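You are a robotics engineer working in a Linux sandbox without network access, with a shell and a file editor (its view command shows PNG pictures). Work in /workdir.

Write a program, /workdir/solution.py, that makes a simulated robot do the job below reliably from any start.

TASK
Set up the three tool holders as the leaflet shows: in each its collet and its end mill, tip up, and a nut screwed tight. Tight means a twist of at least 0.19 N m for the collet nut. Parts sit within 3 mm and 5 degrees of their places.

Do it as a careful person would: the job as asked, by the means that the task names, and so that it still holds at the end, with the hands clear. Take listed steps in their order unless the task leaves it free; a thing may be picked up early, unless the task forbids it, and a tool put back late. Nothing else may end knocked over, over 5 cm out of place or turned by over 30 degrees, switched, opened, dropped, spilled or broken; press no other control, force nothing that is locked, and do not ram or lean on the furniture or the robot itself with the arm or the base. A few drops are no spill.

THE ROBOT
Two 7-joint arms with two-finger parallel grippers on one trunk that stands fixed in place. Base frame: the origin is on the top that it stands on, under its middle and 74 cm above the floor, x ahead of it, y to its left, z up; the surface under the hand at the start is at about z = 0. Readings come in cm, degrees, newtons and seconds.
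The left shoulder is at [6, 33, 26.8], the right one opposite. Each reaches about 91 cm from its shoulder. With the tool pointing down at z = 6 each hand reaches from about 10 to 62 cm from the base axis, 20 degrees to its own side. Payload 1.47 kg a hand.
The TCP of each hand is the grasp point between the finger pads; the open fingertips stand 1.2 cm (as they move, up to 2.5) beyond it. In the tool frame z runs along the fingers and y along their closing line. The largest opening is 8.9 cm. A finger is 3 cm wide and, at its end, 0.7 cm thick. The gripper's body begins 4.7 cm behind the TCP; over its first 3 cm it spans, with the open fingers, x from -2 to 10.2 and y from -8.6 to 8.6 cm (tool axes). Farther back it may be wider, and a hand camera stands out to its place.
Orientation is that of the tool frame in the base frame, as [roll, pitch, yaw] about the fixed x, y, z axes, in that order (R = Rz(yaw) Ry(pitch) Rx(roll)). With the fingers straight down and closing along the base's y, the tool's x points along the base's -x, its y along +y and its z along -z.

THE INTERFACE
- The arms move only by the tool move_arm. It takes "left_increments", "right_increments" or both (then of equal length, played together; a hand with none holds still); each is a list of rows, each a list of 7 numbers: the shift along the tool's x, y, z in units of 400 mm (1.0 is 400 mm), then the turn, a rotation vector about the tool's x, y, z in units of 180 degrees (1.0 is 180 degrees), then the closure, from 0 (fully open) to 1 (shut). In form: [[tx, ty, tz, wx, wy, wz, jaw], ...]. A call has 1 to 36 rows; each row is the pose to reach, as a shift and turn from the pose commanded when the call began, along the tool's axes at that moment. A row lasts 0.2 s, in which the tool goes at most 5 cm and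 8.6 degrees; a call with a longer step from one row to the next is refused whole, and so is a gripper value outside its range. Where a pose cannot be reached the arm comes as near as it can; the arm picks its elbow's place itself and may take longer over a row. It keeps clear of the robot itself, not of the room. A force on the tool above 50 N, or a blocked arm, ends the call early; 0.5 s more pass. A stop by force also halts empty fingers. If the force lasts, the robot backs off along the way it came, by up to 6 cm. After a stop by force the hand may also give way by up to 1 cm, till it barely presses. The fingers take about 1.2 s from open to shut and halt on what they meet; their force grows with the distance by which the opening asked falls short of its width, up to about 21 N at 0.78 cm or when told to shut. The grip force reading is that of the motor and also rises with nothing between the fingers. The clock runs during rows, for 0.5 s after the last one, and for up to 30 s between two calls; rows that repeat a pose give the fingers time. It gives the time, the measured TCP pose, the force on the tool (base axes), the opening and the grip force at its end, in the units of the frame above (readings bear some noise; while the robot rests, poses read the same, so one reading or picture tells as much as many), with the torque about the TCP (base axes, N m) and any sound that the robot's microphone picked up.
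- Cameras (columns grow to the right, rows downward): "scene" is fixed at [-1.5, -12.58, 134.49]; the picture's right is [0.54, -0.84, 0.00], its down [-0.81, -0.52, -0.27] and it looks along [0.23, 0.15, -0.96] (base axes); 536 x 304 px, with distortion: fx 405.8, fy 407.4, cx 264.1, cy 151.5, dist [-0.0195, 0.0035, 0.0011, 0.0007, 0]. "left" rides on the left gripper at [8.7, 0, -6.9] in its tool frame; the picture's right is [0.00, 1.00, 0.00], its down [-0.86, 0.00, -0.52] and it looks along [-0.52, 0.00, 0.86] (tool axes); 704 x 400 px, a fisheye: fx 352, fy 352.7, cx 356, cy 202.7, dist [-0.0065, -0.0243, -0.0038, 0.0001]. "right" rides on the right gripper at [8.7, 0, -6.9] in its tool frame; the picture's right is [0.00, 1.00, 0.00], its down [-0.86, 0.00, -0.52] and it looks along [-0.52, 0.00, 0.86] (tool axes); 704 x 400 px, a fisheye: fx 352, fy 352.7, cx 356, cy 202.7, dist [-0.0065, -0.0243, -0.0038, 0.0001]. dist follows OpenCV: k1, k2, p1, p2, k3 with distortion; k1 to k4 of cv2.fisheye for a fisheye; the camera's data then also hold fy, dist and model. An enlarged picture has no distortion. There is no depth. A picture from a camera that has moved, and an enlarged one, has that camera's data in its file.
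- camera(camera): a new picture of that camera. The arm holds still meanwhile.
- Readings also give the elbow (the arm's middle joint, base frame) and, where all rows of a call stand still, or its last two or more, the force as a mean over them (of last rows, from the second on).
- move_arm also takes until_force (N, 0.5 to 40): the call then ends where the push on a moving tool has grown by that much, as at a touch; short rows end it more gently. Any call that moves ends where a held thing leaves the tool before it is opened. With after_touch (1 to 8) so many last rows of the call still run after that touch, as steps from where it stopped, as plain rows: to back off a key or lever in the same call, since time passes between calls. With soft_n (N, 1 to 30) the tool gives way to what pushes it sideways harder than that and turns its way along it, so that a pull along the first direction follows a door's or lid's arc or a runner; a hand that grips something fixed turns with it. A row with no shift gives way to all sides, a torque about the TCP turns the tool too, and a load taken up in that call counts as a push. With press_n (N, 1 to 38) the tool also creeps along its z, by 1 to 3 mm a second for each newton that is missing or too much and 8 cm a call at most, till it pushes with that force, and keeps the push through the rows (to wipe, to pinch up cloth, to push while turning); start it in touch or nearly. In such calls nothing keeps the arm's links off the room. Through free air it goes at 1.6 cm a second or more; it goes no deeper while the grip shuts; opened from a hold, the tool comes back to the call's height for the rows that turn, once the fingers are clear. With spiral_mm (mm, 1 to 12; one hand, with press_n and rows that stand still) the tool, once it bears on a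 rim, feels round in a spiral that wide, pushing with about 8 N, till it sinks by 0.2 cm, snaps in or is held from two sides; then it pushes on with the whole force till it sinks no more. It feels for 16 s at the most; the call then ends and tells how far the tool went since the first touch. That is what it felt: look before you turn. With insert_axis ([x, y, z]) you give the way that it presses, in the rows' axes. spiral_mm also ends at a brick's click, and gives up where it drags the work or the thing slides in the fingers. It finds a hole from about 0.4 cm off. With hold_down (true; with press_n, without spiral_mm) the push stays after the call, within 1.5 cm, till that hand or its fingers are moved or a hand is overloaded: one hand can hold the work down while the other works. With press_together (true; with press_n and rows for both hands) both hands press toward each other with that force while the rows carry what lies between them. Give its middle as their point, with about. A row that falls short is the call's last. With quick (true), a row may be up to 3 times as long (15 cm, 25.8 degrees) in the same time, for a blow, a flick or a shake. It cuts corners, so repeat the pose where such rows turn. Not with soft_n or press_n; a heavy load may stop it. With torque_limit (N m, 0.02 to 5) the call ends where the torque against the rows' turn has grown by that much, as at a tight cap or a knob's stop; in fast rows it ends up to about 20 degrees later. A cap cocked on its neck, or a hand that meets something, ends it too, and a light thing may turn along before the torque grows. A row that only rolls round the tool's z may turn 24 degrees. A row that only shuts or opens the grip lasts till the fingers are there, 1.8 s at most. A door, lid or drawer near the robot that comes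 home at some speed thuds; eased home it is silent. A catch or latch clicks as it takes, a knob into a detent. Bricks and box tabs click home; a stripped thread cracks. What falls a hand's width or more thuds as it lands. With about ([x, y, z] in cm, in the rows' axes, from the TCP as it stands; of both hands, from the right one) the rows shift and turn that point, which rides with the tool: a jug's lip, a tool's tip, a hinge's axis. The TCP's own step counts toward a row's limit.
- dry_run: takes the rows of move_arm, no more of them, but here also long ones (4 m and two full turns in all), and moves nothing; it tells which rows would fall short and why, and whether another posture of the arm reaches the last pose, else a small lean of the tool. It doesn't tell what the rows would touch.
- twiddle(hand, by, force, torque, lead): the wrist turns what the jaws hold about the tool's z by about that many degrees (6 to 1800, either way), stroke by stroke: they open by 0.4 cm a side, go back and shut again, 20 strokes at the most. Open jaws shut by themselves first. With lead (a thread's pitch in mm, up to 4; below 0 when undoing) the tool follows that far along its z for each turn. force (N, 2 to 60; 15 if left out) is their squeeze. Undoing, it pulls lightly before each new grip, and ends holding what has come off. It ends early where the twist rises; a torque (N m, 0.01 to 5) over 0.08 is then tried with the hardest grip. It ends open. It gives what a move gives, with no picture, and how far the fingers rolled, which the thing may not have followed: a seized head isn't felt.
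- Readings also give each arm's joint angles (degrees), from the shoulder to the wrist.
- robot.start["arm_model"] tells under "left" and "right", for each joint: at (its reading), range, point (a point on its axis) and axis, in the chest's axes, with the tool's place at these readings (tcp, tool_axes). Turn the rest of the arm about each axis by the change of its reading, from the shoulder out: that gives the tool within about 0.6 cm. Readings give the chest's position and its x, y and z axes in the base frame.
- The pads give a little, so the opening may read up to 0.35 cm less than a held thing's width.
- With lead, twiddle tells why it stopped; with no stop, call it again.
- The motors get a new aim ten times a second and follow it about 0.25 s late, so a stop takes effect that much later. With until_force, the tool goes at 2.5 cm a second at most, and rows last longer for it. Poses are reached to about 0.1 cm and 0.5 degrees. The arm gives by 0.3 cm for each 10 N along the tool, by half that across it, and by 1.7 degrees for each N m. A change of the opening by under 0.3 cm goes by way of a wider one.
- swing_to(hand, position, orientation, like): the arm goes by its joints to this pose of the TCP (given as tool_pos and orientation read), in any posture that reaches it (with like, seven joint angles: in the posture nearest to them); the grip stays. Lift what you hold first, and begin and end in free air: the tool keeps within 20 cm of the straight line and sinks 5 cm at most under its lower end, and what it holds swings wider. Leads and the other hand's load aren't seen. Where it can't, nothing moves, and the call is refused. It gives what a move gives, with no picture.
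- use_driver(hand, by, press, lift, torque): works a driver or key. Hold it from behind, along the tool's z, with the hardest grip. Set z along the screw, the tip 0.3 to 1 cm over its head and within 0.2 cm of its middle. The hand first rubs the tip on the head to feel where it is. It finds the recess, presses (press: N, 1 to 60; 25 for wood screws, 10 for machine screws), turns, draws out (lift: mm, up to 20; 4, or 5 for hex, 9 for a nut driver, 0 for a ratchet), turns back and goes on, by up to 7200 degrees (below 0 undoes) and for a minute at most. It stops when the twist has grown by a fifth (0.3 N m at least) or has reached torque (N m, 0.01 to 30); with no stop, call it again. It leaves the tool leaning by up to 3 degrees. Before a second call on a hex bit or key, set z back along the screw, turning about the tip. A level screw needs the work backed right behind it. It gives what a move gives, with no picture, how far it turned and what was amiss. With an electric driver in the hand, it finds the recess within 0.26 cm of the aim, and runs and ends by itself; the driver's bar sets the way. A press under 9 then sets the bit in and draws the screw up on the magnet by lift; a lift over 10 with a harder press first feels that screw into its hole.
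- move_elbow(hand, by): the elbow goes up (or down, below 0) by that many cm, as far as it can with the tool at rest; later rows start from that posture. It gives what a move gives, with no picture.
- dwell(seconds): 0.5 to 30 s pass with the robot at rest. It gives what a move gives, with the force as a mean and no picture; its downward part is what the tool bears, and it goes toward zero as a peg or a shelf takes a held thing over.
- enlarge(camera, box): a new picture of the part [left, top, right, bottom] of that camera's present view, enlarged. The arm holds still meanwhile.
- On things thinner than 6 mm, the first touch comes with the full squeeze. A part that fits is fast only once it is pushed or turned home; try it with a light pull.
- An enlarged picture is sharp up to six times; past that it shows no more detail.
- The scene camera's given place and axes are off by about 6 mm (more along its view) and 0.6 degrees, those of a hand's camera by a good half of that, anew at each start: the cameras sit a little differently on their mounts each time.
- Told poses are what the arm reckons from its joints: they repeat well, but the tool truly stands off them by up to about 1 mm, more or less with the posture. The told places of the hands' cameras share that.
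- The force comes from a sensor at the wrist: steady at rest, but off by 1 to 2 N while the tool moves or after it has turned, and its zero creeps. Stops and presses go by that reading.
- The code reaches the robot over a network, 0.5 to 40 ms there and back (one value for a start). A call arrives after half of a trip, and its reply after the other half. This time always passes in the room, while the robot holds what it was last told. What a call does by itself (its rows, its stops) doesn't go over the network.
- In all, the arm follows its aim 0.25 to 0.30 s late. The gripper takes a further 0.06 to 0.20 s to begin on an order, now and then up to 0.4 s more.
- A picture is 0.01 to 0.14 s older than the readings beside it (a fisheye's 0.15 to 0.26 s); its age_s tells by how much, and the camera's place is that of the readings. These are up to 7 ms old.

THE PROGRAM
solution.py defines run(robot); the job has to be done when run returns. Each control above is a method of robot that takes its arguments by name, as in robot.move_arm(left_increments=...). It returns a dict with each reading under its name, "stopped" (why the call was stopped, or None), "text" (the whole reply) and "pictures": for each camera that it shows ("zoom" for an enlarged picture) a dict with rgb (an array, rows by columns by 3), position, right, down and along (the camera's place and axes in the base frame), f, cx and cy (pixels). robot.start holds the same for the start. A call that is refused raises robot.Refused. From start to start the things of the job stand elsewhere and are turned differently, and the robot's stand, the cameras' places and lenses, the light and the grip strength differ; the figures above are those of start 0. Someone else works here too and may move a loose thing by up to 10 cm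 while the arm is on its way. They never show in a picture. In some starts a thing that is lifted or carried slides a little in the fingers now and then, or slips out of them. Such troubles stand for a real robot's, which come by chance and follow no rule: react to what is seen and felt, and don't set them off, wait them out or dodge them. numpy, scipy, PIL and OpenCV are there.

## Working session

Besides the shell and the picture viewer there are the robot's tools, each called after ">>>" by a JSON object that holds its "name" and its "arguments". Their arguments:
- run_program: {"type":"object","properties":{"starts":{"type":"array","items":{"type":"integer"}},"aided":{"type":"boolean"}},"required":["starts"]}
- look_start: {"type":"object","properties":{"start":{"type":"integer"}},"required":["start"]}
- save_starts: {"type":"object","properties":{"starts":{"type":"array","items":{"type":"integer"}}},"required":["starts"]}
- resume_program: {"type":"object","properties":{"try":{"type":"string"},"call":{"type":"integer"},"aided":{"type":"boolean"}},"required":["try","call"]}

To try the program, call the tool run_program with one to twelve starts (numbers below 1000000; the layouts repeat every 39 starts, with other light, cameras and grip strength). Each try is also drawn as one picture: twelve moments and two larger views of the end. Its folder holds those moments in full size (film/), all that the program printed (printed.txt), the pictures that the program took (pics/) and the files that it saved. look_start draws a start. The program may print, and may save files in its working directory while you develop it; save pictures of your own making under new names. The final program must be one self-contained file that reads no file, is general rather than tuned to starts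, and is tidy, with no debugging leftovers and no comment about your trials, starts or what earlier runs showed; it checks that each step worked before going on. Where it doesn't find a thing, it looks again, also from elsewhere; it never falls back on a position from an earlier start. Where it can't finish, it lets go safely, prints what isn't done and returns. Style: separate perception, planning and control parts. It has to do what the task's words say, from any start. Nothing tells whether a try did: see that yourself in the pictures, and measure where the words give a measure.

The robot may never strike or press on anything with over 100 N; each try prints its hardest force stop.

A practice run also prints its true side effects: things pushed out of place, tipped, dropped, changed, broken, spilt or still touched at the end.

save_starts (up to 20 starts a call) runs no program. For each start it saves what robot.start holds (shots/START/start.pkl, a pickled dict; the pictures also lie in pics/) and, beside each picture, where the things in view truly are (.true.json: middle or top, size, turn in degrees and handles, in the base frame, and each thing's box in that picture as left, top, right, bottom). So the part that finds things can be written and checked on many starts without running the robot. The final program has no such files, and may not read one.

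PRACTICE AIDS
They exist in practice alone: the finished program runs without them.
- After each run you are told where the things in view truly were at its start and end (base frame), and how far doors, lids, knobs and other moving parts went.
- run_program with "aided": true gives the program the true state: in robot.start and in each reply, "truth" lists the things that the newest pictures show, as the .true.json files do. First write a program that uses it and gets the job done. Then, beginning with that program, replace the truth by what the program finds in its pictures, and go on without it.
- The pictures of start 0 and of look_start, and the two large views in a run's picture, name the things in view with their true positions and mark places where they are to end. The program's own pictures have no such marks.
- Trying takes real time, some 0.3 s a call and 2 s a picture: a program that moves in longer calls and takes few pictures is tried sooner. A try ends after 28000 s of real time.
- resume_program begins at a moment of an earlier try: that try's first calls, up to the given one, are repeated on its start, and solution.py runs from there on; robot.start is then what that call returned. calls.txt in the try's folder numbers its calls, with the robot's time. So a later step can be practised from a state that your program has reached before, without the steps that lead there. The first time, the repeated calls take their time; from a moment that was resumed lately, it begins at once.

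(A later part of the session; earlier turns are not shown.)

```bash
cd /workdir; cat src/c_fit.py src/d_parts.py
```

```text
# ======================================================================================
# Perception: fitting round parts to the edges in enlarged pictures
# ======================================================================================

class Lens:
    """A fisheye, or the plain lens of an enlarged picture."""

    def __init__(self, picture):
        self.f = np.array([picture["f"], picture.get("fy", picture["f"])], float)
        self.centre = np.array([picture["cx"], picture["cy"]], float)
        self.size = np.array(np.shape(picture["rgb"])[1::-1])
        self.bend = np.r_[picture["dist"][::-1], 1.0] if picture.get("model") == "fisheye" else None

    def pixels(self, local):
        if self.bend is None:
            return self.centre + self.f * local[..., :2] / np.maximum(local[..., 2:], 1e-3)
        aside = np.linalg.norm(local[..., :2], axis=-1, keepdims=True) + 1e-9
        angle = np.minimum(np.arctan2(aside, local[..., 2:]), 1.45)
        return self.centre + self.f * local[..., :2] / aside * angle * np.polyval(self.bend, angle ** 2)

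    def covers(self, pixels, border):
        return ((pixels > border) & (pixels < self.size - border)).all(-1)


class View:
    """A picture of a hand's camera, with the camera's frame as told and as calibrated."""

    def __init__(self, picture, mount_error=np.zeros(6), jaw_width=None):
        self.rgb = np.asarray(picture["rgb"], np.float32)
        self.lens = Lens(picture)
        axes = np.stack([picture["right"], picture["down"], picture["along"]], 1)
        self.told = Pose(np.array(picture["position"], float), rotation(axes))
        self.camera = self.told.nudged(mount_error)
        self.tool = self.told * CAMERA_MOUNT.inverse()
        self.jaw_width = jaw_width
        self.smooth = cv2.GaussianBlur(self.rgb, (0, 0), 0.8)
        self._directions = {}

    def project(self, points, camera=None):
        return self.lens.pixels((camera or self.camera).inverse().apply(points))

    def scale(self, point):
        """Pixels for each centimetre at that point."""
        return self.lens.f[0] / max((point - self.camera.p) @ self.camera.axis, 1.0)

    def shows(self, points, in_front=(), border=3):
        """Which points are in the picture, behind neither the hand's fingers nor a (body, pose) in front."""
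        seen = self.lens.covers(self.project(points), border)
        for body, pose in in_front:
            seen &= ~body.hides(pose.inverse().apply(points), pose.inverse().apply(self.camera.p))
        if self.jaw_width is not None:
            to_tool = self.tool.inverse()
            local, eye = to_tool.apply(points), to_tool.apply(self.camera.p)
            for box in finger_boxes(self.jaw_width):
                seen &= ~box.hides(local, eye)
        return seen

    def colours(self, pixels, image=None):
        pixels = np.asarray(pixels, np.float32)
        flat = pixels.reshape(-1, 1, 2) if pixels.ndim < 3 else pixels
        image = self.smooth if image is None else image
        values = cv2.remap(image, flat, None, cv2.INTER_LINEAR, borderMode=cv2.BORDER_REPLICATE)
        return values.reshape(pixels.shape[:-1] + image.shape[2:])

    def tint(self, points):
        """The usual tint at these points."""
        logs = np.log(self.colours(self.project(points)) + 4)
        return np.median(logs[:, [0, 2]] - logs[:, 1:2], axis=0)

    @cached_property
    def surfaces(self):
        """What each pixel shows: WOOD, TEAL, BLUE or OTHER. The bench sets the white balance."""
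        logs = np.log(self.smooth + 4)
        tints, light = logs[..., [0, 2]] - logs[..., 1:2], logs[..., 1]
        woody = np.linalg.norm(tints - SURFACE_TINTS[WOOD], axis=-1) < 0.2
        if woody.mean() > 0.03:
            tints = tints - np.median(tints[woody], axis=0) + SURFACE_TINTS[WOOD]
        light = light - np.median(light[woody] if woody.mean() > 0.03 else light)
        depth = np.clip(tints @ SURFACE_TINTS.T / (SURFACE_TINTS ** 2).sum(1), 0.72, 1.6)
        misfit = np.linalg.norm(tints[..., None, :] - depth[..., None] * SURFACE_TINTS, axis=-1)
        labels = np.where(misfit.min(-1) < 0.09, misfit.argmin(-1), OTHER)
        labels[(labels == WOOD) & ((light < -0.62) | (light > 0.5))] = OTHER
        return labels.astype(np.uint8)

    def surfaces_at(self, points, in_front=()):
        """The surface seen toward each point, or UNSEEN."""
        pixels = np.clip(np.round(self.project(points)), 0, self.lens.size - 1).astype(int)
        flat = points.reshape(-1, 3)
        seen = self.shows(flat, in_front) & (unit(flat - self.camera.p) @ self.camera.axis > 0.48)
        return np.where(seen.reshape(points.shape[:-1]), self.surfaces[pixels[..., 1], pixels[..., 0]], UNSEEN)

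    def directions(self, blur):
        """At each pixel, cosine and sine of twice the edge normal's angle, fading where no edge is."""
        if blur not in self._directions:
            image = cv2.GaussianBlur(np.log(self.rgb + 25.0), (0, 0), max(0.9, blur / 2))
            gx, gy = (cv2.Sobel(image, -1, *order, scale=0.125) for order in ((1, 0), (0, 1)))
            xx, yy, xy = (gx * gx).sum(2), (gy * gy).sum(2), (gx * gy).sum(2)
            floor = (0.03 / max(0.9, blur / 2)) ** 2
            field_ = np.dstack([xx - yy, 2 * xy]) / (xx + yy + floor)[..., None]
            self._directions[blur] = cv2.GaussianBlur(field_, (0, 0), blur * 0.7)
        return self._directions[blur]


def edge_samples(view, camera, shape, pose, spacing, in_front=()):
    """The shape's visible edge points: in its own frame, as pixels, and their normals in the picture."""
    local, tangents = shape.edges(pose.inverse().apply(camera.p), spacing)
    points = pose.apply(local)
    seen = view.shows(points, in_front)
    local, points, tangents = local[seen], points[seen], tangents[seen] @ pose.R.T
    pixels = view.project(points, camera)
    along = unit(view.project(points + 0.01 * tangents, camera) - pixels)
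    return local, pixels, along[:, ::-1] * [1, -1]


def edge_offsets(view, pixels, normals, reach):
    """Signed distance along each normal to the likeliest edge within reach pixels; NaN where none is."""
    steps = np.arange(-math.ceil(reach) - 2, math.ceil(reach) + 3, dtype=float)
    line = pixels[:, None] + steps[:, None] * normals[:, None]
    aside = 1.5 * (normals[:, ::-1] * [1, -1])[:, None]
    profile = sum(view.colours(line + k * aside) for k in (-1, 0, 1)) / 3
    slope = np.linalg.norm(profile[:, 2:] - profile[:, :-2], axis=2) / 2
    left, middle, right = slope[:, :-2], slope[:, 1:-1], slope[:, 2:]
    contrast = middle / (profile[:, 2:-2].mean(2) + 40.0)
    peak = (middle >= left) & (middle > right) & (contrast > 0.014)
    worth = np.where(peak, np.minimum(contrast, 0.06) * np.exp(-(steps[2:-2] / reach) ** 2), 0.0)
    rows, best = np.arange(len(pixels)), worth.argmax(1)
    a, b, c = left[rows, best], middle[rows, best], right[rows, best]
    offsets = steps[2:-2][best] + 0.5 * (a - c) / np.minimum(a - 2 * b + c, -1e-6)
    return np.where(worth[rows, best] > 0, offsets, np.nan)


def on_edges(view, pixels, normals, blur):
    """For each pixel, 1 where an edge with that normal runs through it, 0 where none does, below 0 where one crosses."""
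    wanted = np.stack([normals[:, 0] ** 2 - normals[:, 1] ** 2, 2 * normals.prod(1)], 1)
    return (view.colours(pixels, view.directions(blur)) * wanted).sum(-1)


def search_shifts(views, shape, pose, shifts, blur_cm, in_front=()):
    """How well the shape lies on edges for each shift of the pose (1 is everywhere, 0 is chance)."""
    total, count = np.zeros(len(shifts)), 0
    for view in views:
        local, _, normals = edge_samples(view, view.camera, shape, pose, 0.3, in_front)
        if len(local) > 8:
            blur = float(2 ** round(math.log2(max(1.0, blur_cm * view.scale(pose.p)))))
            pixels = view.project(pose.apply(local) + shifts[:, None])
            total += np.maximum(on_edges(view, pixels, normals, blur), -0.1).sum(1)
            count += len(local)
    return total / max(count, 1)


def fit_edges(layout, leeway, reaches, in_front=()):
    """Fits numbers x (near 0, within leeway) so that each (view, camera, shape, pose) in layout(x) lies on edges."""
    leeway = np.asarray(leeway, float)
    x = np.zeros(len(leeway))
    for reach in reaches:
        now = layout(x)
        varied = [layout(x + 1e-4 * step) for step in np.eye(len(x))]
        slopes, offsets = [], []
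        for k, (view, camera, shape, pose) in enumerate(now):
            local, pixels, normals = edge_samples(view, camera, shape, pose, 0.12, in_front)
            if len(local):
                offsets.append(edge_offsets(view, pixels, normals, reach))
                moved = [view.project(other[k][3].apply(local), other[k][1]) for other in varied]
                slopes.append(np.stack([((m - pixels) * normals).sum(1) / 1e-4 for m in moved], 1))
        if not offsets:
            break
        slopes, offsets = np.concatenate(slopes), np.concatenate(offsets)
        found = np.isfinite(offsets)
        slopes, offsets, step = slopes[found], offsets[found], np.zeros(len(x))
        for softness in np.geomspace(reach, max(0.6, reach / 4), 5):
            weights = 0.1 / (1 + ((offsets - slopes @ step) / softness) ** 2) ** 2
            normal = slopes.T @ (slopes * weights[:, None]) + np.diag(leeway ** -2)
            step = np.linalg.solve(normal, slopes.T @ (weights * offsets) - x / leeway ** 2)
        x = x + step
    return x


# ======================================================================================
# Perception: parts and holders
# ======================================================================================

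SURE_MATCH, FAIR_MATCH = 0.62, 0.42


@dataclass(frozen=True, eq=False)
class Part:
    """A part as it was seen. Match tells how well its edges fitted (1 is everywhere, 0 is chance)."""
    kind: Kind
    pose: Pose
    match: float
    in_socket: bool = False

    @property
    def shape(self):
        return FULL_SOCKETS[self.kind.size] if self.in_socket else self.kind.shape

    @property
    def middle(self):
        return self.pose.at(self.kind.shape.height / 2)


def reversed_pose(part):
    """The pose of a part that lies in the same place the other way round."""
    return Pose.along(part.pose.at(part.kind.shape.height), -part.pose.axis)


def match(views, shape, pose, in_front=()):
    return float(search_shifts(views, shape, pose, np.zeros((1, 3)), 0.0, in_front)[0])


def best_shift(views, shape, pose, shifts, blur_cm, in_front=()):
    """The best of the shifted poses, and its score."""
    scores = search_shifts(views, shape, pose, shifts, blur_cm, in_front)
    return pose.shifted(shifts[scores.argmax()]), float(scores.max())


def refine(views, shape, pose, leeway, in_front=(), reach_cm=0.12, axes=np.eye(3)):
    """The pose that fits the edges best. Leeway: cm along the three axes, then degrees about the body's x and y."""
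    def placed(x):
        turned = pose.R @ turn([x[3], x[4], 0])
        return Pose(pose.at(shape.height / 2) + axes @ x[:3] - turned[:, 2] * shape.height / 2, turned)

    reaches = np.geomspace(max(4.0, reach_cm * views[-1].scale(pose.p)), 2, 6)
    return placed(fit_edges(lambda x: [(view, view.camera, shape, placed(x)) for view in views],
                            np.r_[leeway[:3], np.radians(leeway[3:])], reaches, in_front))


def locate(views, shape, guess, reach, tilt_leeway, in_front, height_leeway=0.3):
    """Finds a body within reach of where it is expected. Returns its pose and its match."""
    step = max(0.06, reach / 14)
    shifts = np.concatenate([level_shifts(reach, step) + k * UP * min(reach / 3, height_leeway) for k in (-1, 0, 1)])
    pose, _ = best_shift(views, shape, guess, shifts, step / 2, in_front)
    pose = refine(views, shape, pose, (0.3, 0.3, height_leeway, tilt_leeway, tilt_leeway), in_front, 1.5 * step)
    return pose, match(views, shape, pose, in_front)


def locate_held(view, kind, expected):
    """Finds a part between the fingers, where it may have slid or turned. Returns it in the tool frame, and its match."""
    tool, best, best_match = view.tool, expected, -1.0
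    across = 0.005 if kind.sort == "end mill" else 0.15   # an end mill is too thin to show its distance
    for reach, tilts in ((0.2, [0]), (2.0, range(-24, 25, 4))):
        shifts = level_shifts(reach, 0.07)[:, [0, 2, 1]]
        shifts = (shifts[shifts[:, 0] == 0] if kind.sort == "end mill" else shifts) @ tool.R.T
        pivot = Pose(np.array([0, 0, fingertip(2 * kind.shape.radius) - 1.0]))
        guesses = [best_shift([view], kind.shape, tool * pivot.nudged([0, 0, 0, 0, math.radians(tilt), 0]) * pivot.inverse() * expected,
                              shifts, 0.04) for tilt in tilts]
        for pose, _ in sorted(guesses, key=lambda guess: -guess[1])[:3]:
            pose = refine([view], kind.shape, pose, (across, 0.05, 0.3, 0.5, 2.0), reach_cm=0.08, axes=tool.R)
            if match([view], kind.shape, pose) > best_match + 0.03:
                best, best_match = tool.inverse() * pose, match([view], kind.shape, pose)
        if best_match > SURE_MATCH:
            break
    return best, best_match


def settled(views, shape, pose, floor, in_front):
    """The pose fitted once more, flat on the floor, if the body seems to stand or lie so."""
    lowest, lies = pose.p[2] + shape.span(pose.axis)[0], abs(pose.tilt - 90) < 5
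    floor = 0.0 if floor == BOARD_TOP and lowest < floor / 2 and not lies else floor
    if not -1.5 < lowest - floor < (0.6 if lies else 0.35) or not (lies or abs(pose.axis[2]) > 0.999):
        return pose
    axis = unit(pose.axis * ([1, 1, 0] if lies else UP))
    flat = refine(views, shape, resting(views[0], shape, axis, pose.at(shape.height / 2), floor),
                  (0.2, 0.2, 0.02, 5.0 if lies else 0.1, 0.1), in_front)
    allowance = 0.08 + max(0.0, floor - lowest) / 2   # nothing can sink into the floor
    return flat if match(views, shape, flat, in_front) > match(views, shape, pose, in_front) - allowance else pose


def locate_loose(view, part, reach, floor, in_front):
    """Finds a part again within reach of where it was."""
    tilt_leeway = 0.3 if part.in_socket else 2 if part.kind.sort == "end mill" else 6
    pose, _ = locate([view], part.shape, part.pose, reach, tilt_leeway, in_front)
    pose = settled([view], part.shape, pose, floor, in_front)
    return replace(part, pose=pose, match=match([view], part.shape, pose, in_front))


def shines_through(view, shape, pose, behind, in_front):
    """How plainly the edges of the bodies behind show where this body would cover them: 1 as elsewhere, 0 not at all."""
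    eye, covered, elsewhere = pose.inverse().apply(view.camera.p), [], []
    for body, at in behind:
        others = [other for other in [*behind, *in_front] if other[0] is not body]
        local, pixels, normals = edge_samples(view, view.camera, body, at, 0.04, others)
        if len(local):
            strength, hidden = on_edges(view, pixels, normals, 1.0), shape.hides((pose.inverse() * at).apply(local), eye)
            covered.extend(strength[hidden])
            elsewhere.extend(strength[~hidden])
    return np.mean(covered) / max(np.mean(elsewhere), 0.2) if covered and elsewhere else 1.0


def has_mill(view, size, foot, behind):
    """Whether the end mill of this size stands at this foot pose, in front of the bodies behind."""
    return shines_through(view, MILLS[size].shape, foot, behind, []) < 0.45


def locate_fitted(view, kind, stack, in_front):
    """The part of this kind as it sits in or on a holder's stack; None if it is not there."""
    holder, half = stack[0][1], kind.shape.height / 2
    if kind.sort == "end mill":
        foot = holder.shifted(kind.seat * UP)
        return Part(kind, foot, 1.0) if has_mill(view, kind.size, foot, stack) else None
    best, best_evidence, in_front = None, 0.33, [*stack, *in_front]
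    for axes, lowest, aside in (([UP], kind.seat, 0.0), (leaning(10, 8) + leaning(22, 10), kind.mouth - 0.7, 0.5),
                                (leaning(40, 12) + leaning(65, 16) + leaning(90, 18) + [-UP], kind.mouth - 1.2, 1.6)):
        step = 0.035 + aside / 14
        shifts = (np.arange(-0.35, 0.36, step)[:, None, None] * UP + level_shifts(aside, 1.5 * step)).reshape(-1, 3)
        guesses = [best_shift([view], kind.shape, Pose.along(holder.at(height + half) - half * axis, axis), shifts, step / 2, in_front)
                   for axis in axes for height in np.arange(lowest, kind.mouth + 1.5, 0.7)]
        for pose, _ in sorted(guesses, key=lambda guess: -guess[1])[:6]:
            slack = 0.02 + min(aside, 1.0) / 3
            pose = refine([view], kind.shape, pose, (slack, slack, 0.2, 75 * slack, 75 * slack), in_front)
            part = Part(kind, pose, match([view], kind.shape, pose, in_front))
            evidence = part.match - 0.5 * shines_through(view, kind.shape, pose, stack, [])
            if evidence > best_evidence:
                best, best_evidence = part, evidence
        if best_evidence > 0.48:
            break
    return best


def is_seated(part, holder):
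    rest = NUT_ON_THREAD if part.kind is NUT else part.kind.seat
    return part.pose.p[2] - holder.p[2] < rest + 0.22 and part.pose.tilt < 4


def holder_size(view, holder, in_front):
    """How badly the ring round a holder fits the colour of each size."""
    ring = holder.apply(circle(3.48, 0.02, 120))
    return size_misfit(view, ring[view.shows(ring, [(HOLDER, holder), *in_front])])


def calibrate(views, rough):
    """The error of a camera's mounting and the true pose of a holder, from views of it with the hand turned."""
    seen = np.array([view.camera.inverse().apply([pose.p, pose.at(6)]) for view, pose in zip(views, rough)])
    leeway = np.array([0.3] * 3 + [0.006] * 3 + [5.0, 5.0, 0.05])
    start = np.r_[np.zeros(6), rough[0].p[:2], BLOCK_TOP]

    def misfit(x):
        placed = np.array([view.told.nudged(x[:6]).apply(points) for view, points in zip(views, seen)])
        return np.r_[(placed - [x[6:], x[6:] + 6 * UP]).ravel() / 0.02, (x - start) / leeway]

    start = least_squares(misfit, start).x
    x = start + fit_edges(lambda x: [(view, view.told.nudged((start + x)[:6]), HOLDER, Pose((start + x)[6:])) for view in views],
                          leeway, (8, 5, 3, 2, 2))
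    return x[:6], Pose(x[6:])


def size_misfit(view, points):
    """How far the tint at these points is from the colour of each size."""
    tint = view.tint(points)
    return {size: float(np.linalg.norm(tint - SIZE_TINTS[size])) for size in SIZES}


def girdle(view, pose, height, in_front):
    """Points round a collet at this height, and which of them face the camera."""
    points = pose.apply(circle(1.51, height, 90))
    facing = (unit(view.camera.p - points) * unit(points - pose.at(height))).sum(1) > 0.2
    return points, facing & view.shows(points, in_front)


def which_collet(views, pose, in_front):
    """Tells a collet's size by its bore and by the colour of its band."""
    worth = {size: match(views, COLLETS[size].shape, pose, in_front) for size in SIZES}
    for view in views:
        band, seen = girdle(view, pose, COLLET_BAND, in_front)
        if seen.sum() > 8:
            for size, misfit in size_misfit(view, band[seen]).items():
                worth[size] -= 0.3 * misfit / len(views)
    return COLLETS[max(worth, key=worth.get)]


def band_contrast(views, part, in_front):
    """How much a collet's band differs from the steel below it; next to 0 if the part is the other way round."""
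    contrasts = [0.0]
    for view in views if part.kind.sort == "collet" else ():
        (band, seen), (steel, also_seen) = (girdle(view, part.pose, COLLET_BAND - by, in_front) for by in (0, 0.52))
        if (seen & also_seen).sum() > 5:
            step = np.subtract(*(np.log(view.colours(view.project(points[seen & also_seen])) + 10)
                                 for points in (band, steel)))
            contrasts.append(np.median(np.linalg.norm(step - 0.7 * step.mean(1, keepdims=True), axis=1)))
    return float(max(contrasts))


def right_way_up(view, part, floor, in_front):
    """The part as it is or, if that plainly fits better, turned end over end."""
    if part.in_socket:
        return part
    other = locate_loose(view, replace(part, pose=reversed_pose(part)), 0.3, floor, in_front)
    worth = [way.match + band_contrast([view], way, in_front) for way in (part, other)]
    return other if worth[1] > worth[0] + 0.15 else part


def leaning(degrees, count):
    return list(circle(math.sin(math.radians(degrees)), math.cos(math.radians(degrees)), count))


def resting(view, shape, axis, spot, floor):
    """The pose of a body that rests on the floor with this axis, its middle in line with the spot."""
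    below, _ = shape.span(axis)
    z = floor - below + axis[2] * shape.height / 2
    middle = spot + (view.camera.p - spot) * (z - spot[2]) / (view.camera.p[2] - spot[2])
    return Pose.along(middle - axis * shape.height / 2, axis)


def outline(view, shape, pose):
    """The corners of the body's outline in the picture."""
    points = np.concatenate([circle(r, z, 24) for r, z in shape.section])
    return cv2.convexHull(view.project(pose.apply(points)).astype(np.float32))[:, 0]


@dataclass(frozen=True)
class Glimpse:
    """A close view of a spot, with the wide view from the same place and the pixels that are strange in that."""
    close: View
    wide: View
    strange: np.ndarray

    def stands_out(self, shape, pose, shifts):
        """For each shift, how much more of the outline's inside than of its surround is strange."""
        wide, corners = self.wide, outline(self.wide, shape, pose)
        ring = np.r_[corners, corners[:1]]
        length = np.r_[0, np.cumsum(np.linalg.norm(np.diff(ring, axis=0), axis=1))]
        ring = np.stack([np.interp(np.linspace(0, length[-1], 28, endpoint=False), length, v) for v in ring.T], 1)
        outward = unit(np.roll(ring, -1, 0) - np.roll(ring, 1, 0))[:, ::-1] * [1, -1] * wide.scale(pose.p)
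        outward *= np.sign((outward * (ring - ring.mean(0))).sum())
        middle = pose.at(shape.height / 2)
        moves = (wide.project(middle + shifts) - wide.project(middle))[:, None]
        inside, outside = (wide.colours(ring + k * outward + moves, self.strange).mean(1)
                           for k in (-0.4 * min(1, shape.radius), 0.5))
        return inside - outside

    def evidence(self, part, in_front):
        """How much speaks for the part being there; 1 is ample."""
        shape, pose = part.shape, part.pose
        points = pose.apply(shape.edges(pose.inverse().apply(self.close.camera.p), 0.3)[0])
        in_sight = self.close.shows(points, in_front).sum() / max(len(points), 1)
        return match([self.close], shape, pose, in_front) * min(1.0, in_sight / 0.7) \
            + 0.5 * self.stands_out(shape, pose, np.zeros((1, 3)))[0]


STANDING = [[UP, -UP], leaning(15, 8)]
ANY_WAY = STANDING + [leaning(90, 24) + leaning(32, 10) + leaning(50, 14) + leaning(163, 8),
                      leaning(72, 22) + leaning(108, 22) + leaning(126, 14)]


def recognise(glimpses, spot, floor, kinds, tiers, in_front):
    """The part of one of the kinds that best explains the glimpses of a spot, and the evidence for it.

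    Tiers are the lists of axes to try, one after the other.
    """
    def polished(kind, pose):
        pose = refine(views, kind.shape, pose, (0.5, 0.5, 0.4, 12, 12), in_front, 0.25 * len(views))
        kind = which_collet(views, pose, in_front) if kind.sort == "collet" else kind
        pose = refine(views, kind.shape, pose, (0.3, 0.3, 0.4, 6, 6), in_front)
        pose = settled(views, kind.shape, pose, floor, in_front)
        part = Part(kind, pose, match(views, kind.shape, pose, in_front))
        each = [glimpse.evidence(part, in_front) for glimpse in glimpses]
        return part, (min(each) + np.mean(each)) / 2

    views, found = [glimpse.close for glimpse in glimpses], []
    unlike = list({kind.size * (kind.sort != "collet") + kind.sort: kind for kind in kinds}.values())
    for axes in tiers:
        guesses = []
        for kind, axis in itertools.product(kinds if len(axes) == 2 else unlike, axes):
            shifts = level_shifts(max(2.4, 0.4 * kind.shape.height), 0.13 * len(views) ** 0.5)
            pose = resting(views[0], kind.shape, axis, spot, floor)
            worth = search_shifts(views, kind.shape, pose, shifts, 0.07 * len(views), in_front) \
                + 0.5 * np.mean([glimpse.stands_out(kind.shape, pose, shifts) for glimpse in glimpses], axis=0)
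            guesses.append((worth.max(), kind, pose.shifted(shifts[worth.argmax()])))
        found += [polished(kind, pose) for _, kind, pose in sorted(guesses, key=lambda guess: -guess[0])[:5]]
        best, evidence = max(found, key=lambda entry: entry[1])
        if evidence > 1.0:
            break
    return max((best, evidence), polished(best.kind, reversed_pose(best)),
               key=lambda entry: entry[1] + band_contrast(views, entry[0], in_front) + 0.06 * entry[0].pose.axis[2])
```

```bash
cd /workdir; cat src/e_scene.py src/f_arm.py
```

```text
# ======================================================================================
# Perception: the bench as a whole
# ======================================================================================

CELL = 0.25
PLAN = np.stack(np.meshgrid(np.arange(-8, 72, CELL), np.arange(-62, 62, CELL), [0.0]), -1)[:, :, 0]
CABLE_PLUG = np.array([-5.0, 0, 0])   # from the foot of an arm
UNSURVEYED = Solid(np.array([35.0, 0, 0]), 20.0, (20.0, 60.0))


def disc(diameter):
    return cv2.getStructuringElement(cv2.MORPH_ELLIPSE, (int(diameter / CELL) | 1,) * 2)


def find_rectangle(views, z, half, surface, against, taken=None):
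    """The level rectangle of this size that shows the surface, as a pose, and its score (1 at the best).

    What lies far out, where cloths and the leaflet are kept, counts for less.
    """
    labels = np.array([view.surfaces_at(PLAN + z * UP) for view in views])
    pro, contra = (labels == surface).sum(0), np.isin(labels, against).sum(0)
    shown = (pro / np.maximum(pro + contra, 1)).astype(np.float32)
    if taken is not None:
        shown[taken.outside(PLAN) < 0.5] = 0
    evidence = np.dstack([shown - (contra / np.maximum(pro + contra, 1)).astype(np.float32), shown])
    evidence[..., 0] *= np.interp(PLAN[..., 0], [48, 70], [1.0, 0.5])
    side, middle = int(math.hypot(*PLAN.shape[:2])), np.array(PLAN.shape[1::-1]) / 2
    size = tuple(int(2 * h / CELL) | 1 for h in half)

    def best_at(yaw):
        warp = cv2.getRotationMatrix2D(tuple(middle), yaw, 1.0)
        warp[:, 2] += side / 2 - middle
        turned = cv2.warpAffine(evidence, warp, (side, side))
        inside = cv2.boxFilter(turned, -1, size, normalize=False)
        around = cv2.boxFilter(turned[..., 1], -1, (size[0] + 12, size[1] + 12), normalize=False) - inside[..., 1]
        _, score, _, at = cv2.minMaxLoc(cv2.GaussianBlur(inside[..., 0] - around, (0, 0), 2))
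        place = PLAN[0, 0, :2] + CELL * (cv2.invertAffineTransform(warp) @ [*at, 1])
        return score / (size[0] * size[1]), yaw, Pose.level([*place, z], yaw)

    _, rough, _ = max((best_at(yaw) for yaw in range(0, 180, 6)), key=lambda found: found[0])
    score, _, pose = max((best_at(rough + by) for by in np.arange(-4, 4.1, 1)), key=lambda found: found[0])
    return pose, score


def right_way_round(views, pose, marks):
    """The pose or its half turn: the one that has more white at the marks."""
    def whiteness(points):
        return np.mean([0.0] + [value for view in views
                                for value in view.colours(view.project(points)).min(1)[view.shows(points)]])
    return max((pose, Pose.level(pose.p, pose.yaw + 180)), key=lambda way: whiteness(way.apply(marks)))


def find_block(views):
    """The setting block's top, or None."""
    pose, score = find_rectangle(views, BLOCK_TOP, BLOCK_HALF, TEAL, [WOOD, BLUE])
    marks = np.concatenate([site + circle(2.0, 1.0, 12) for site in HOLDER_SITES])
    return right_way_round(views, pose, marks) if score > 0.3 else None


def block_from_holders(holders, rough):
    """The block's pose that puts its sites on the holders."""
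    places = np.array([holder.p for holder in holders])
    sites = HOLDER_SITES[[np.linalg.norm(rough.apply(HOLDER_SITES) - place, axis=1).argmin() for place in places]]
    a, b = (np.dot(points - points.mean(0), [1, 1j, 0]) for points in (sites, places))
    turned = Pose.level(np.zeros(3), math.degrees(np.angle(np.vdot(a, b))))
    return turned.shifted(np.r_[(places.mean(0) - turned.apply(sites.mean(0)))[:2], BLOCK_TOP])


def find_boards(views):
    """The collet board and the end mill board, which is the one with sockets; None for one that is not seen."""
    def sockets_on(board):
        view = min(views, key=lambda view: np.linalg.norm(view.camera.p - board.p))
        return np.mean([best_shift([view], SOCKETS[size], Pose(board.apply(site)), level_shifts(1.2, 0.15), 0.1)[1]
                        for size, site in SOCKET_SITES.items()])

    boards, taken = [], None
    for _ in range(2):
        pose, score = find_rectangle(views, BOARD_TOP, BOARD_HALF, BLUE, [WOOD], taken)
        if score > 0.45:
            boards.append(right_way_round(views, pose, BOARD_LABEL.mean(0) + level_shifts(4, 0.4) * [0.15, 1, 0]))
            taken = Solid(pose.p, BOARD_TOP, BOARD_HALF, yaw=pose.yaw)
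    boards.sort(key=sockets_on)
    return ([None] * (len(boards) == 1 and sockets_on(boards[0]) > 0.28) + boards + [None, None])[:2]


@dataclass(frozen=True)
class Spot:
    """A place where something strange shows: how surely so, and how far from the backdrop."""
    point: np.ndarray
    sure: float
    margin: float


class Bench:
    """What is known of the things on the bench, and of what is in each holder."""

    def __init__(self, bases):
        self.bases = bases
        self.block = self.collet_board = self.mill_board = None
        self.holders, self.sockets, self.fitted = {}, {}, {size: [] for size in SIZES}
        self.parts, self.out_of_socket, self.backdrop = [], set(), Backdrop()
        self.bare = np.zeros(PLAN.shape[:2], bool)

    def loose(self, kind):
        return [part for part in self.parts if part.kind is kind]

    def note(self, part):
        """Adds a part, in place of whatever was believed to be there, or to be this part."""
        self.parts = [old for old in self.parts if np.linalg.norm(old.middle - part.middle) > 1.8
                      and (old.kind is not part.kind or old.kind is NUT)] + [part]
        if part.in_socket:
            self.sockets[part.kind.size] = part.pose.p

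    def place_sockets(self):
        """Puts the sockets at their sites on the board, except those that were measured near there."""
        for size, site in SOCKET_SITES.items() if self.mill_board else ():
            if not is_among(self.mill_board.apply(site), self.sockets.values()):
                self.sockets[size] = self.mill_board.apply(site)

    def forget(self, part):
        self.parts = [old for old in self.parts if old is not part]

    def footprints(self):
        """The block and the boards."""
        things = (self.block, BLOCK_HALF), (self.collet_board, BOARD_HALF), (self.mill_board, BOARD_HALF)
        return [Solid(pose.p, pose.p[2], half, yaw=pose.yaw) for pose, half in things if pose]

    def floor(self, point):
        return max([0.0] + [solid.top for solid in self.footprints() if solid.outside(point) < 0])

    def stack(self, size):
        """A holder and what it holds, as (shape, pose)."""
        holder = self.holders[size]
        return [(HOLDER, holder)] + [(kind.shape, holder.shifted(kind.seat * UP)) for kind in self.fitted[size]]

    def in_front(self, *but):
        """What may hide something else, as (body, pose); except the parts and holders (by size) that are named."""
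        bodies = [(BLOCK, self.block)] + [(part.shape, part.pose) for part in self.parts if part not in but]
        return bodies + [body for size in self.holders if size not in but for body in self.stack(size)]

    def stack_top(self, size):
        return max(pose.p[2] + shape.height for shape, pose in self.stack(size))

    def solids(self, *but):
        """Everything on the bench, except the parts and the tops of the holders (by size) that are named."""
        if not self.holders:
            return [UNSURVEYED]
        solids = [replace(solid, top=solid.top - 0.22) for solid in self.footprints()]   # fingers may graze these tops
        solids += [Solid(base, 1.4, radius=6.4) for base in self.bases]
        if self.block:
            screws = self.block.apply([0, -BLOCK_HALF[1], 0])
            solids.append(Solid(screws, BLOCK_TOP - 1.5, (10.5, CLAMP_SCREWS_OUT), yaw=self.block.yaw))
        if self.collet_board:
            solids += [Solid(self.collet_board.apply(at), top, radius=radius) for at, radius, top in PEGS]
        solids += [Solid(at, 3.45, radius=SOCKETS[size].radius) for size, at in self.sockets.items()]
        for size, holder in self.holders.items():
            solids.append(Solid(holder.p, BLOCK_TOP + 1.8, radius=HOLDER.radius))
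            if size not in but:
                solids.append(Solid(holder.p, BLOCK_TOP + HOLDER.height, radius=2.1))
                solids += [Solid(holder.p, pose.p[2] + shape.height, radius=max(shape.radius, 0.7))
                           for shape, pose in self.stack(size)[1:]]
        for part in self.parts:
            if part not in but:
                shape, axis = part.kind.shape, part.pose.axis
                solids.append(Solid(part.middle, part.pose.p[2] + shape.span(axis)[1],
                                    (math.hypot(axis[0], axis[1]) * shape.height * 0.35, 0.0), shape.radius, bearing(axis)))
        return solids

    def note_bare(self, view):
        wood = (view.surfaces_at(PLAN) == WOOD).astype(np.uint8)
        self.bare |= cv2.morphologyEx(wood, cv2.MORPH_OPEN, disc(1.3)) > 0

    def find_backdrop(self):
        """Takes whatever is large, far out and not bare bench for the backdrop."""
        taken = ~self.bare & (PLAN[..., 0] > 30)
        for solid in self.footprints():
            taken &= solid.outside(PLAN) > 1.5
        taken = cv2.morphologyEx(taken.astype(np.uint8), cv2.MORPH_OPEN, disc(7)) > 0
        taken[:, -1] = True
        front, y = PLAN[0, taken.argmax(1), 0], PLAN[:, 0, 1]
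        front = (front + 2.5 * np.maximum(np.abs(y[:, None] - y) - 2.0, 0)).min(1)
        self.backdrop = Backdrop(y, front)

    def strange(self, wide):
        """The pixels (1 or 0) that show neither a plain surface nor anything known."""
        bodies = [(part.shape, part.pose) for part in self.parts]
        bodies += [body for size in self.holders for body in self.stack(size)]
        bodies += [(SOCKETS[size], Pose(at)) for size, at in self.sockets.items()]
        corners = [holder.apply(circle(3.8, 0, 24)) for holder in self.holders.values()]
        corners += [board.apply(BOARD_LABEL) for board in (self.collet_board, self.mill_board) if board]
        hulls = [outline(wide, shape, pose) for shape, pose in bodies]
        hulls += [cv2.convexHull(wide.project(points).astype(np.float32))[:, 0] for points in corners]
        known = np.zeros(wide.rgb.shape[:2], np.uint8)
        rim = self.block.apply(np.array([[1, 1, 0], [-1, 1, 0], [-1, -1, 0], [1, -1, 0]]) * [*BLOCK_HALF, 0])
        for a, b in zip(rim, np.roll(rim, -1, 0)):
            if np.cross(b - a, UP) @ (wide.camera.p - a) > 0:
                edge = np.linspace(a, b, 8)
                cv2.fillPoly(known, [np.round(wide.project(np.r_[edge, edge[::-1] * [1, 1, 0]])).astype(np.int32)], 1)
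        for hull in hulls:
            cv2.fillConvexPoly(known, np.round(hull).astype(np.int32), 1)
        return ((wide.surfaces == OTHER) & (cv2.dilate(known, np.ones((7, 7), np.uint8)) == 0)).astype(np.float32)

    def spots(self, wide, strange):
        """The places where something small and strange lies, the surest first."""
        level = PLAN + 2 * UP
        unseen, strange = wide.surfaces_at(level) == UNSEEN, wide.colours(wide.project(level), strange) > 0.5
        large = cv2.morphologyEx((unseen | strange).astype(np.uint8), cv2.MORPH_OPEN, disc(7.5))
        strange &= ~unseen & (cv2.dilate(large, disc(0.6)) == 0)
        strange = cv2.morphologyEx(strange.astype(np.uint8), cv2.MORPH_OPEN, disc(0.6))
        sure = cv2.GaussianBlur(strange.astype(np.float32), (0, 0), 1.1 / CELL)
        spots, feet = [], np.r_[[np.zeros(3)], self.bases, self.bases + CABLE_PLUG]
        for row, column in np.argwhere((sure > 0.15) & (sure == cv2.dilate(sure, disc(4.5)))):
            point = level[row, column]
            raised = point + (wide.camera.p - point) * (BLOCK_TOP - 1) / (wide.camera.p[2] - 2)
            point = raised if self.floor(raised) == BLOCK_TOP else point
            if point[0] > -4 and np.linalg.norm(point - feet, axis=1).min() > 8:
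                spots.append(Spot(point, float(sure[row, column]), float(self.backdrop.distance(point))))
        return sorted(spots, key=lambda spot: -spot.sure)


# ======================================================================================
# Planning: the arms and what they must keep clear of
# ======================================================================================

def strung(*corners):
    """Points along the line through the corners, so close together that no end mill passes between them."""
    corners = np.array(corners, float)
    return np.concatenate([np.linspace(a, b, math.ceil(np.linalg.norm(b - a) / 1.3), endpoint=False)
                           for a, b in zip(corners, corners[1:])] + [corners[-1:]])


def mirrored(lines):
    points = np.concatenate(lines)
    return np.unique(np.concatenate([points, points * [1, -1, 1]]) + 0.0, axis=0)


HAND_BODY = mirrored(
    [strung((-x, 0, z), (-x, 1.7, z), (-0.9 * x, 5, z), (0, 5.3, z), (0.9 * x, 5, z), (x, 1.7, z), (x, 0, z))
     for x, z in ((2.3, -4.7), (2.65, -6.3), (3.0, -8), (3.5, -11), (3.8, -15))]
    + [strung((x, 0, -4.7), (x, 4, -4.7)) for x in (-1, 1)]
    + [strung((3.5, y, -9.6), (5.3, y, -9.6), (7.1, y, -7.2), (9.0, y, -6.0), (10.9, y, -8.6), (8.9, y, -9.9))
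       for y in (0, 1.4)]
    + [strung((-3.8, y, -7.4), (-5.8, y, -7.4), (-5.8, y, -12)) for y in (0.7, 2.0)])


def finger_points(width):
    """Points on the outside of the fingers and their linkage, in the tool frame."""
    tip, half = fingertip(width), width / 2
    return mirrored([
        [(x, half + y, tip - z) for x in (-1.6, -0.5, 0.5, 1.6) for y in (0, 0.7) for z in (0, 1.3, 2.6, 4)],
        [(x, half + 1.35, tip - z) for x in (-0.9, 0.9) for z in (0.7, 2, 3.3)],
        *[strung((x, half + 2.1, tip - 4.2), (x, half + 3.4, tip - 5.4)) for x in (-1.3, 0, 1.3)],
        strung((0, half + 3.4, -4.5), (0, min(8.6, half + 5), -4.5), (0, min(8.6, half + 5), -6.5))])


def hand_points(width):
    """Points on the outside of the gripper and its camera, in the tool frame."""
    return np.concatenate([HAND_BODY, finger_points(width)])


def segment_distance(points, a, b):
    """Distance from points (n, m, 3) to the segments a-b, each (3) or (n, 3)."""
    a, along = np.atleast_2d(a)[:, None], np.atleast_2d(b - a)[:, None]
    share = np.clip(((points - a) * along).sum(-1) / (along ** 2).sum(-1), 0, 1)
    return np.linalg.norm(points - a - share[..., None] * along, axis=-1)


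MAST = [(np.array([5.5, 0, 9.5]), np.array([-8.0, 0, 9.5]), 3.2),
        (np.array([-1.0, 0, 0]), np.array([-1.0, 0, 4.0]), 5.0),
        (np.array([-1.5, 0, 11.0]), np.array([-16.5, 0, 74.0]), 3.0)]
SHELF_FRONT, SHELF_UNDERSIDE = 27.0, 66.0


class Room:
    """Everything that one arm must keep clear of, other than the bench top."""

    def __init__(self, solids, backdrop, capsules):
        self.solids, self.backdrop, self.capsules = list(solids), backdrop, list(capsules) + MAST

    def distance(self, points):
        """Distance from points (n, m, 3) to the nearest obstacle; far ones are left out."""
        nearest = np.maximum(SHELF_FRONT - points[..., 0], SHELF_UNDERSIDE - points[..., 2])
        nearest = np.minimum(nearest, self.backdrop.distance(points))
        low, high = points.min((0, 1)), points.max((0, 1))
        for solid in self.solids:
            reach = math.hypot(*solid.half) + solid.radius + 8.0
            if low[2] < solid.top + 8 and ((low - reach < solid.centre) & (solid.centre < high + reach))[:2].all():
                nearest = np.minimum(nearest, solid.distance(points))
        for a, b, radius in self.capsules:
            if ((low - radius - 8 < np.maximum(a, b)) & (np.minimum(a, b) < high + radius + 8)).all():
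                nearest = np.minimum(nearest, segment_distance(points, a, b) - radius)
        return nearest

    def clearance(self, p, R, points):
        """Least clearance of tool-frame points at each pose. The bench top is well known, so it counts less."""
        placed = points @ R.transpose(0, 2, 1) + p[:, None]
        return np.minimum(self.distance(placed), 4 * placed[..., 2]).min(1)


class Arm:
    """Kinematics and bulk of one arm; joint angles come in radians, as rows of arrays (n, 7)."""

    EASY = np.radians([0, -10, 0, 130, 0, 70, 0])

    def __init__(self, start, side):
        model = start["arm_model"][side]
        chest = Pose(np.array(start["chest position"], float), np.array(start["chest axes"], float).T)
        self.zero, self.limits = np.radians(model["at"]), np.radians(model["range"])
        self.points, self.axes = chest.apply(model["point"]), unit(np.array(model["axis"]) @ chest.R.T)
        self.tool = chest * Pose(np.array(model["tcp"]), rotation(np.array(model["tool_axes"]).T))
        self.shoulder = self.points[0]

    def forward(self, q):
        """Tool positions and rotations, and each joint's point and axis."""
        q = np.atleast_2d(q)
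        R, t, points, axes = np.broadcast_to(np.eye(3), (len(q), 3, 3)), np.zeros((len(q), 3)), [], []
        for i in range(7):
            points.append(R @ self.points[i] + t)
            axes.append(R @ self.axes[i])
            cross, angle = np.cross(np.eye(3), self.axes[i]), (q[:, i] - self.zero[i])[:, None, None]
            R = R @ (np.eye(3) + np.sin(angle) * cross + (1 - np.cos(angle)) * (cross @ cross))
            t = points[-1] - R @ self.points[i]
        return R @ self.tool.p + t, R @ self.tool.R, np.stack(points, 1), np.stack(axes, 1)

    def pose(self, q):
        p, R, _, _ = self.forward(q)
        return Pose(p[0], R[0])

    def solve(self, p, R, q, steps, keep_in_range=False):
        """Least-motion steps from q toward tool poses, as the robot takes them. Returns q and what is missing."""
        q = np.array(np.atleast_2d(q))
        for _ in range(steps):
            now, turned, points, axes = self.forward(q)
            miss = np.c_[(p - now) / 30, Rotation.from_matrix(R @ turned.transpose(0, 2, 1)).as_rotvec()]
            slopes = np.concatenate([np.cross(axes, now[:, None] - points) / 30, axes], 2)
            normal = slopes.transpose(0, 2, 1) @ slopes + 1e-4 * np.eye(6)
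            change = (slopes @ np.linalg.solve(normal, miss[..., None]))[..., 0]
            q += change * np.minimum(1, 0.4 / (np.abs(change).max(1, keepdims=True) + 1e-9))
            if keep_in_range:
                q[:, 6] = (q[:, 6] + math.pi) % (2 * math.pi) - math.pi
                q = np.clip(q, *self.limits.T)
        return q, 30 * np.linalg.norm(miss, axis=1)

    def postures(self, p, R):
        """Postures that reach the tool poses, with the elbow swung various ways; and the pose that each is for."""
        wrist = p - 25 * R[..., 2] - self.shoulder
        facing = np.sign(self.axes[0, 2]) * np.arctan2(wrist[:, 1], wrist[:, 0])
        swivels = np.radians([0, 35, -35, 70, -70])
        which = np.repeat(np.arange(len(p)), len(swivels))
        q = np.tile(self.EASY, (len(which), 1))
        q[:, 2] = -np.tile(swivels, len(p))
        q[:, 0], q[:, 1] = facing[which] - q[:, 2], q[:, 1] - np.abs(q[:, 2]) / 4
        _, turned, _, axes = self.forward(q)
        left = (R[which] @ turned.transpose(0, 2, 1))
        q[:, 6] = (Rotation.from_matrix(left).as_rotvec() * axes[:, 6]).sum(1)
        q, miss = self.solve(p[which], R[which], q, 18, keep_in_range=True)
        return q[miss < 0.03], which[miss < 0.03]

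    def slack(self, q):
        """Degrees left to the nearest joint limit."""
        return np.degrees(np.minimum(q - self.limits[:, 0], self.limits[:, 1] - q).min(-1))

    def strain(self, q):
        """How awkward each posture is."""
        return ((q - self.EASY) ** 2 * [0.1, 0.2, 0.4, 0.1, 0.4, 0.2, 0.03]).sum(-1) + 4 / (np.abs(self.slack(q)) + 1)

    def capsules(self, q):
        """Foot, column, shoulder, upper arm, forearm, wrist, knuckle and hand, as (one end, other end, radius).

        The first two include the distance that the robot keeps from them.
        """
        p, R, points, axes = self.forward(q)
        foot, knuckle = points[:, 0] * [1, 1, 0], p - 24.7 * R[..., 2]
        return [(foot, foot + 9 * UP, 8.1), (foot, points[:, 0], 7.2),
                (points[:, 1] - 6 * axes[:, 1], points[:, 1] + 6 * axes[:, 1], 5.0),
                (points[:, 1], points[:, 3], 6.5), (points[:, 3], points[:, 4], 6.0),
                (points[:, 5] - 4 * axes[:, 5], points[:, 5] + 4 * axes[:, 5], 4.8),
                (knuckle, p - 15 * R[..., 2], 4.3), (p - 15 * R[..., 2], p - 4 * R[..., 2], 10.5)]

    def bulk(self, q):
        """The capsules of one posture that the other arm must keep out of."""
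        return [(a[0], b[0], radius + 3.0 * (k > 1)) for k, (a, b, radius) in enumerate(self.capsules(q))]

    def clearance(self, q, room, tool_points):
        """Least clearance of the links from the room, and of the hand and wrist from the arm's own root."""
        p, R, _, _ = self.forward(q)
        capsules, least = self.capsules(q), np.full(len(p), np.inf)
        hand = tool_points @ R.transpose(0, 2, 1) + p[:, None]
        bodies = [(a[:, None] + (b - a)[:, None] * np.linspace(0, 1, count)[:, None], radius)
                  for (a, b, radius), count in zip(capsules[3:7], (5, 7, 3, 4))]
        for points, radius in bodies:
            least = np.minimum(least, np.minimum(room.distance(points), points[..., 2]).min(1) - radius)
        for points, radius in bodies[2:] + [(hand, 0.0)]:
            for a, b, thickness in capsules[:4]:
                least = np.minimum(least, segment_distance(points, a, b).min(1) - thickness - radius)
        return least


class Pathfinder:
    """Finds postures and ways for one arm in a room, with the hand and its load given as tool-frame points."""

    def __init__(self, arm, room, bulk):
        self.arm, self.room, self.bulk = arm, room, bulk

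    def clearance(self, q):
        p, R, _, _ = self.arm.forward(q)
        return np.minimum(self.room.clearance(p, R, self.bulk), self.arm.clearance(q, self.room, self.bulk))

    def posture(self, poses):
        """The easiest clear posture for any of the poses, which come in order of preference; or None."""
        q, which = self.arm.postures(*stacked(poses))
        if not len(q):
            return None
        clearance = self.clearance(q)
        cost = self.arm.strain(q) + 0.05 * which + 1 / np.clip(clearance, 0.1, 4)
        cost[(clearance < 0.8) | (self.arm.slack(q) < 3)] = np.inf
        return q[cost.argmin()] if np.isfinite(cost.min()) else None

    def is_clear(self, a, b, margins):
        """Whether the joints can go straight from a to b. Near its ends the way may be as tight as they are."""
        share = np.linspace(0, 1, int(np.degrees(np.abs(b - a).max()) / 3) + 4)
        q = a + share[:, None] * (b - a)
        p = self.arm.forward(q)[0]
        needed = np.minimum(2.0, np.minimum(margins[0] + 0.1 * np.linalg.norm(p - p[0], axis=1),
                                            margins[1] + 0.1 * np.linalg.norm(p - p[-1], axis=1)) - 0.4)
        sag = min(p[0, 2], p[-1, 2]) - p[:, 2].min()
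        stray = segment_distance(p[None], p[0], p[-1] + 1e-6).max()
        return bool(sag < 3.5 and stray < 15 and (self.clearance(q) > needed).all())

    def route(self, start, goal):
        """Postures to swing through, one after the other, from start to goal; or None."""
        margins = self.clearance(np.array([start, goal]))
        if self.is_clear(start, goal, margins):
            return [goal]
        chance = np.random.default_rng(0)
        share = chance.uniform(-0.1, 1.1, (500, 1)) + chance.normal(0, 0.25, (500, 7))
        stops = start + share * (goal - start) + chance.normal(0, 0.25, (500, 7)) * chance.uniform(0, 1.5, (500, 1))
        stops = stops[self.arm.slack(stops) > 5]
        stops = stops[self.clearance(stops) > 2.0]
        stops = stops[np.argsort(np.linalg.norm(stops - start, axis=1) + np.linalg.norm(stops - goal, axis=1))][:60]
        first, last = [], []
        for stop in stops:
            out, home = self.is_clear(start, stop, (margins[0], 9)), self.is_clear(stop, goal, (9, margins[1]))
            if out and home:
                return [stop, goal]
            first += [stop] * out
            last += [stop] * home
        for a, b in itertools.product(first[:8], last[:8]):
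            if self.is_clear(a, b, (9, 9)):
                return [a, b, goal]
        return None
```

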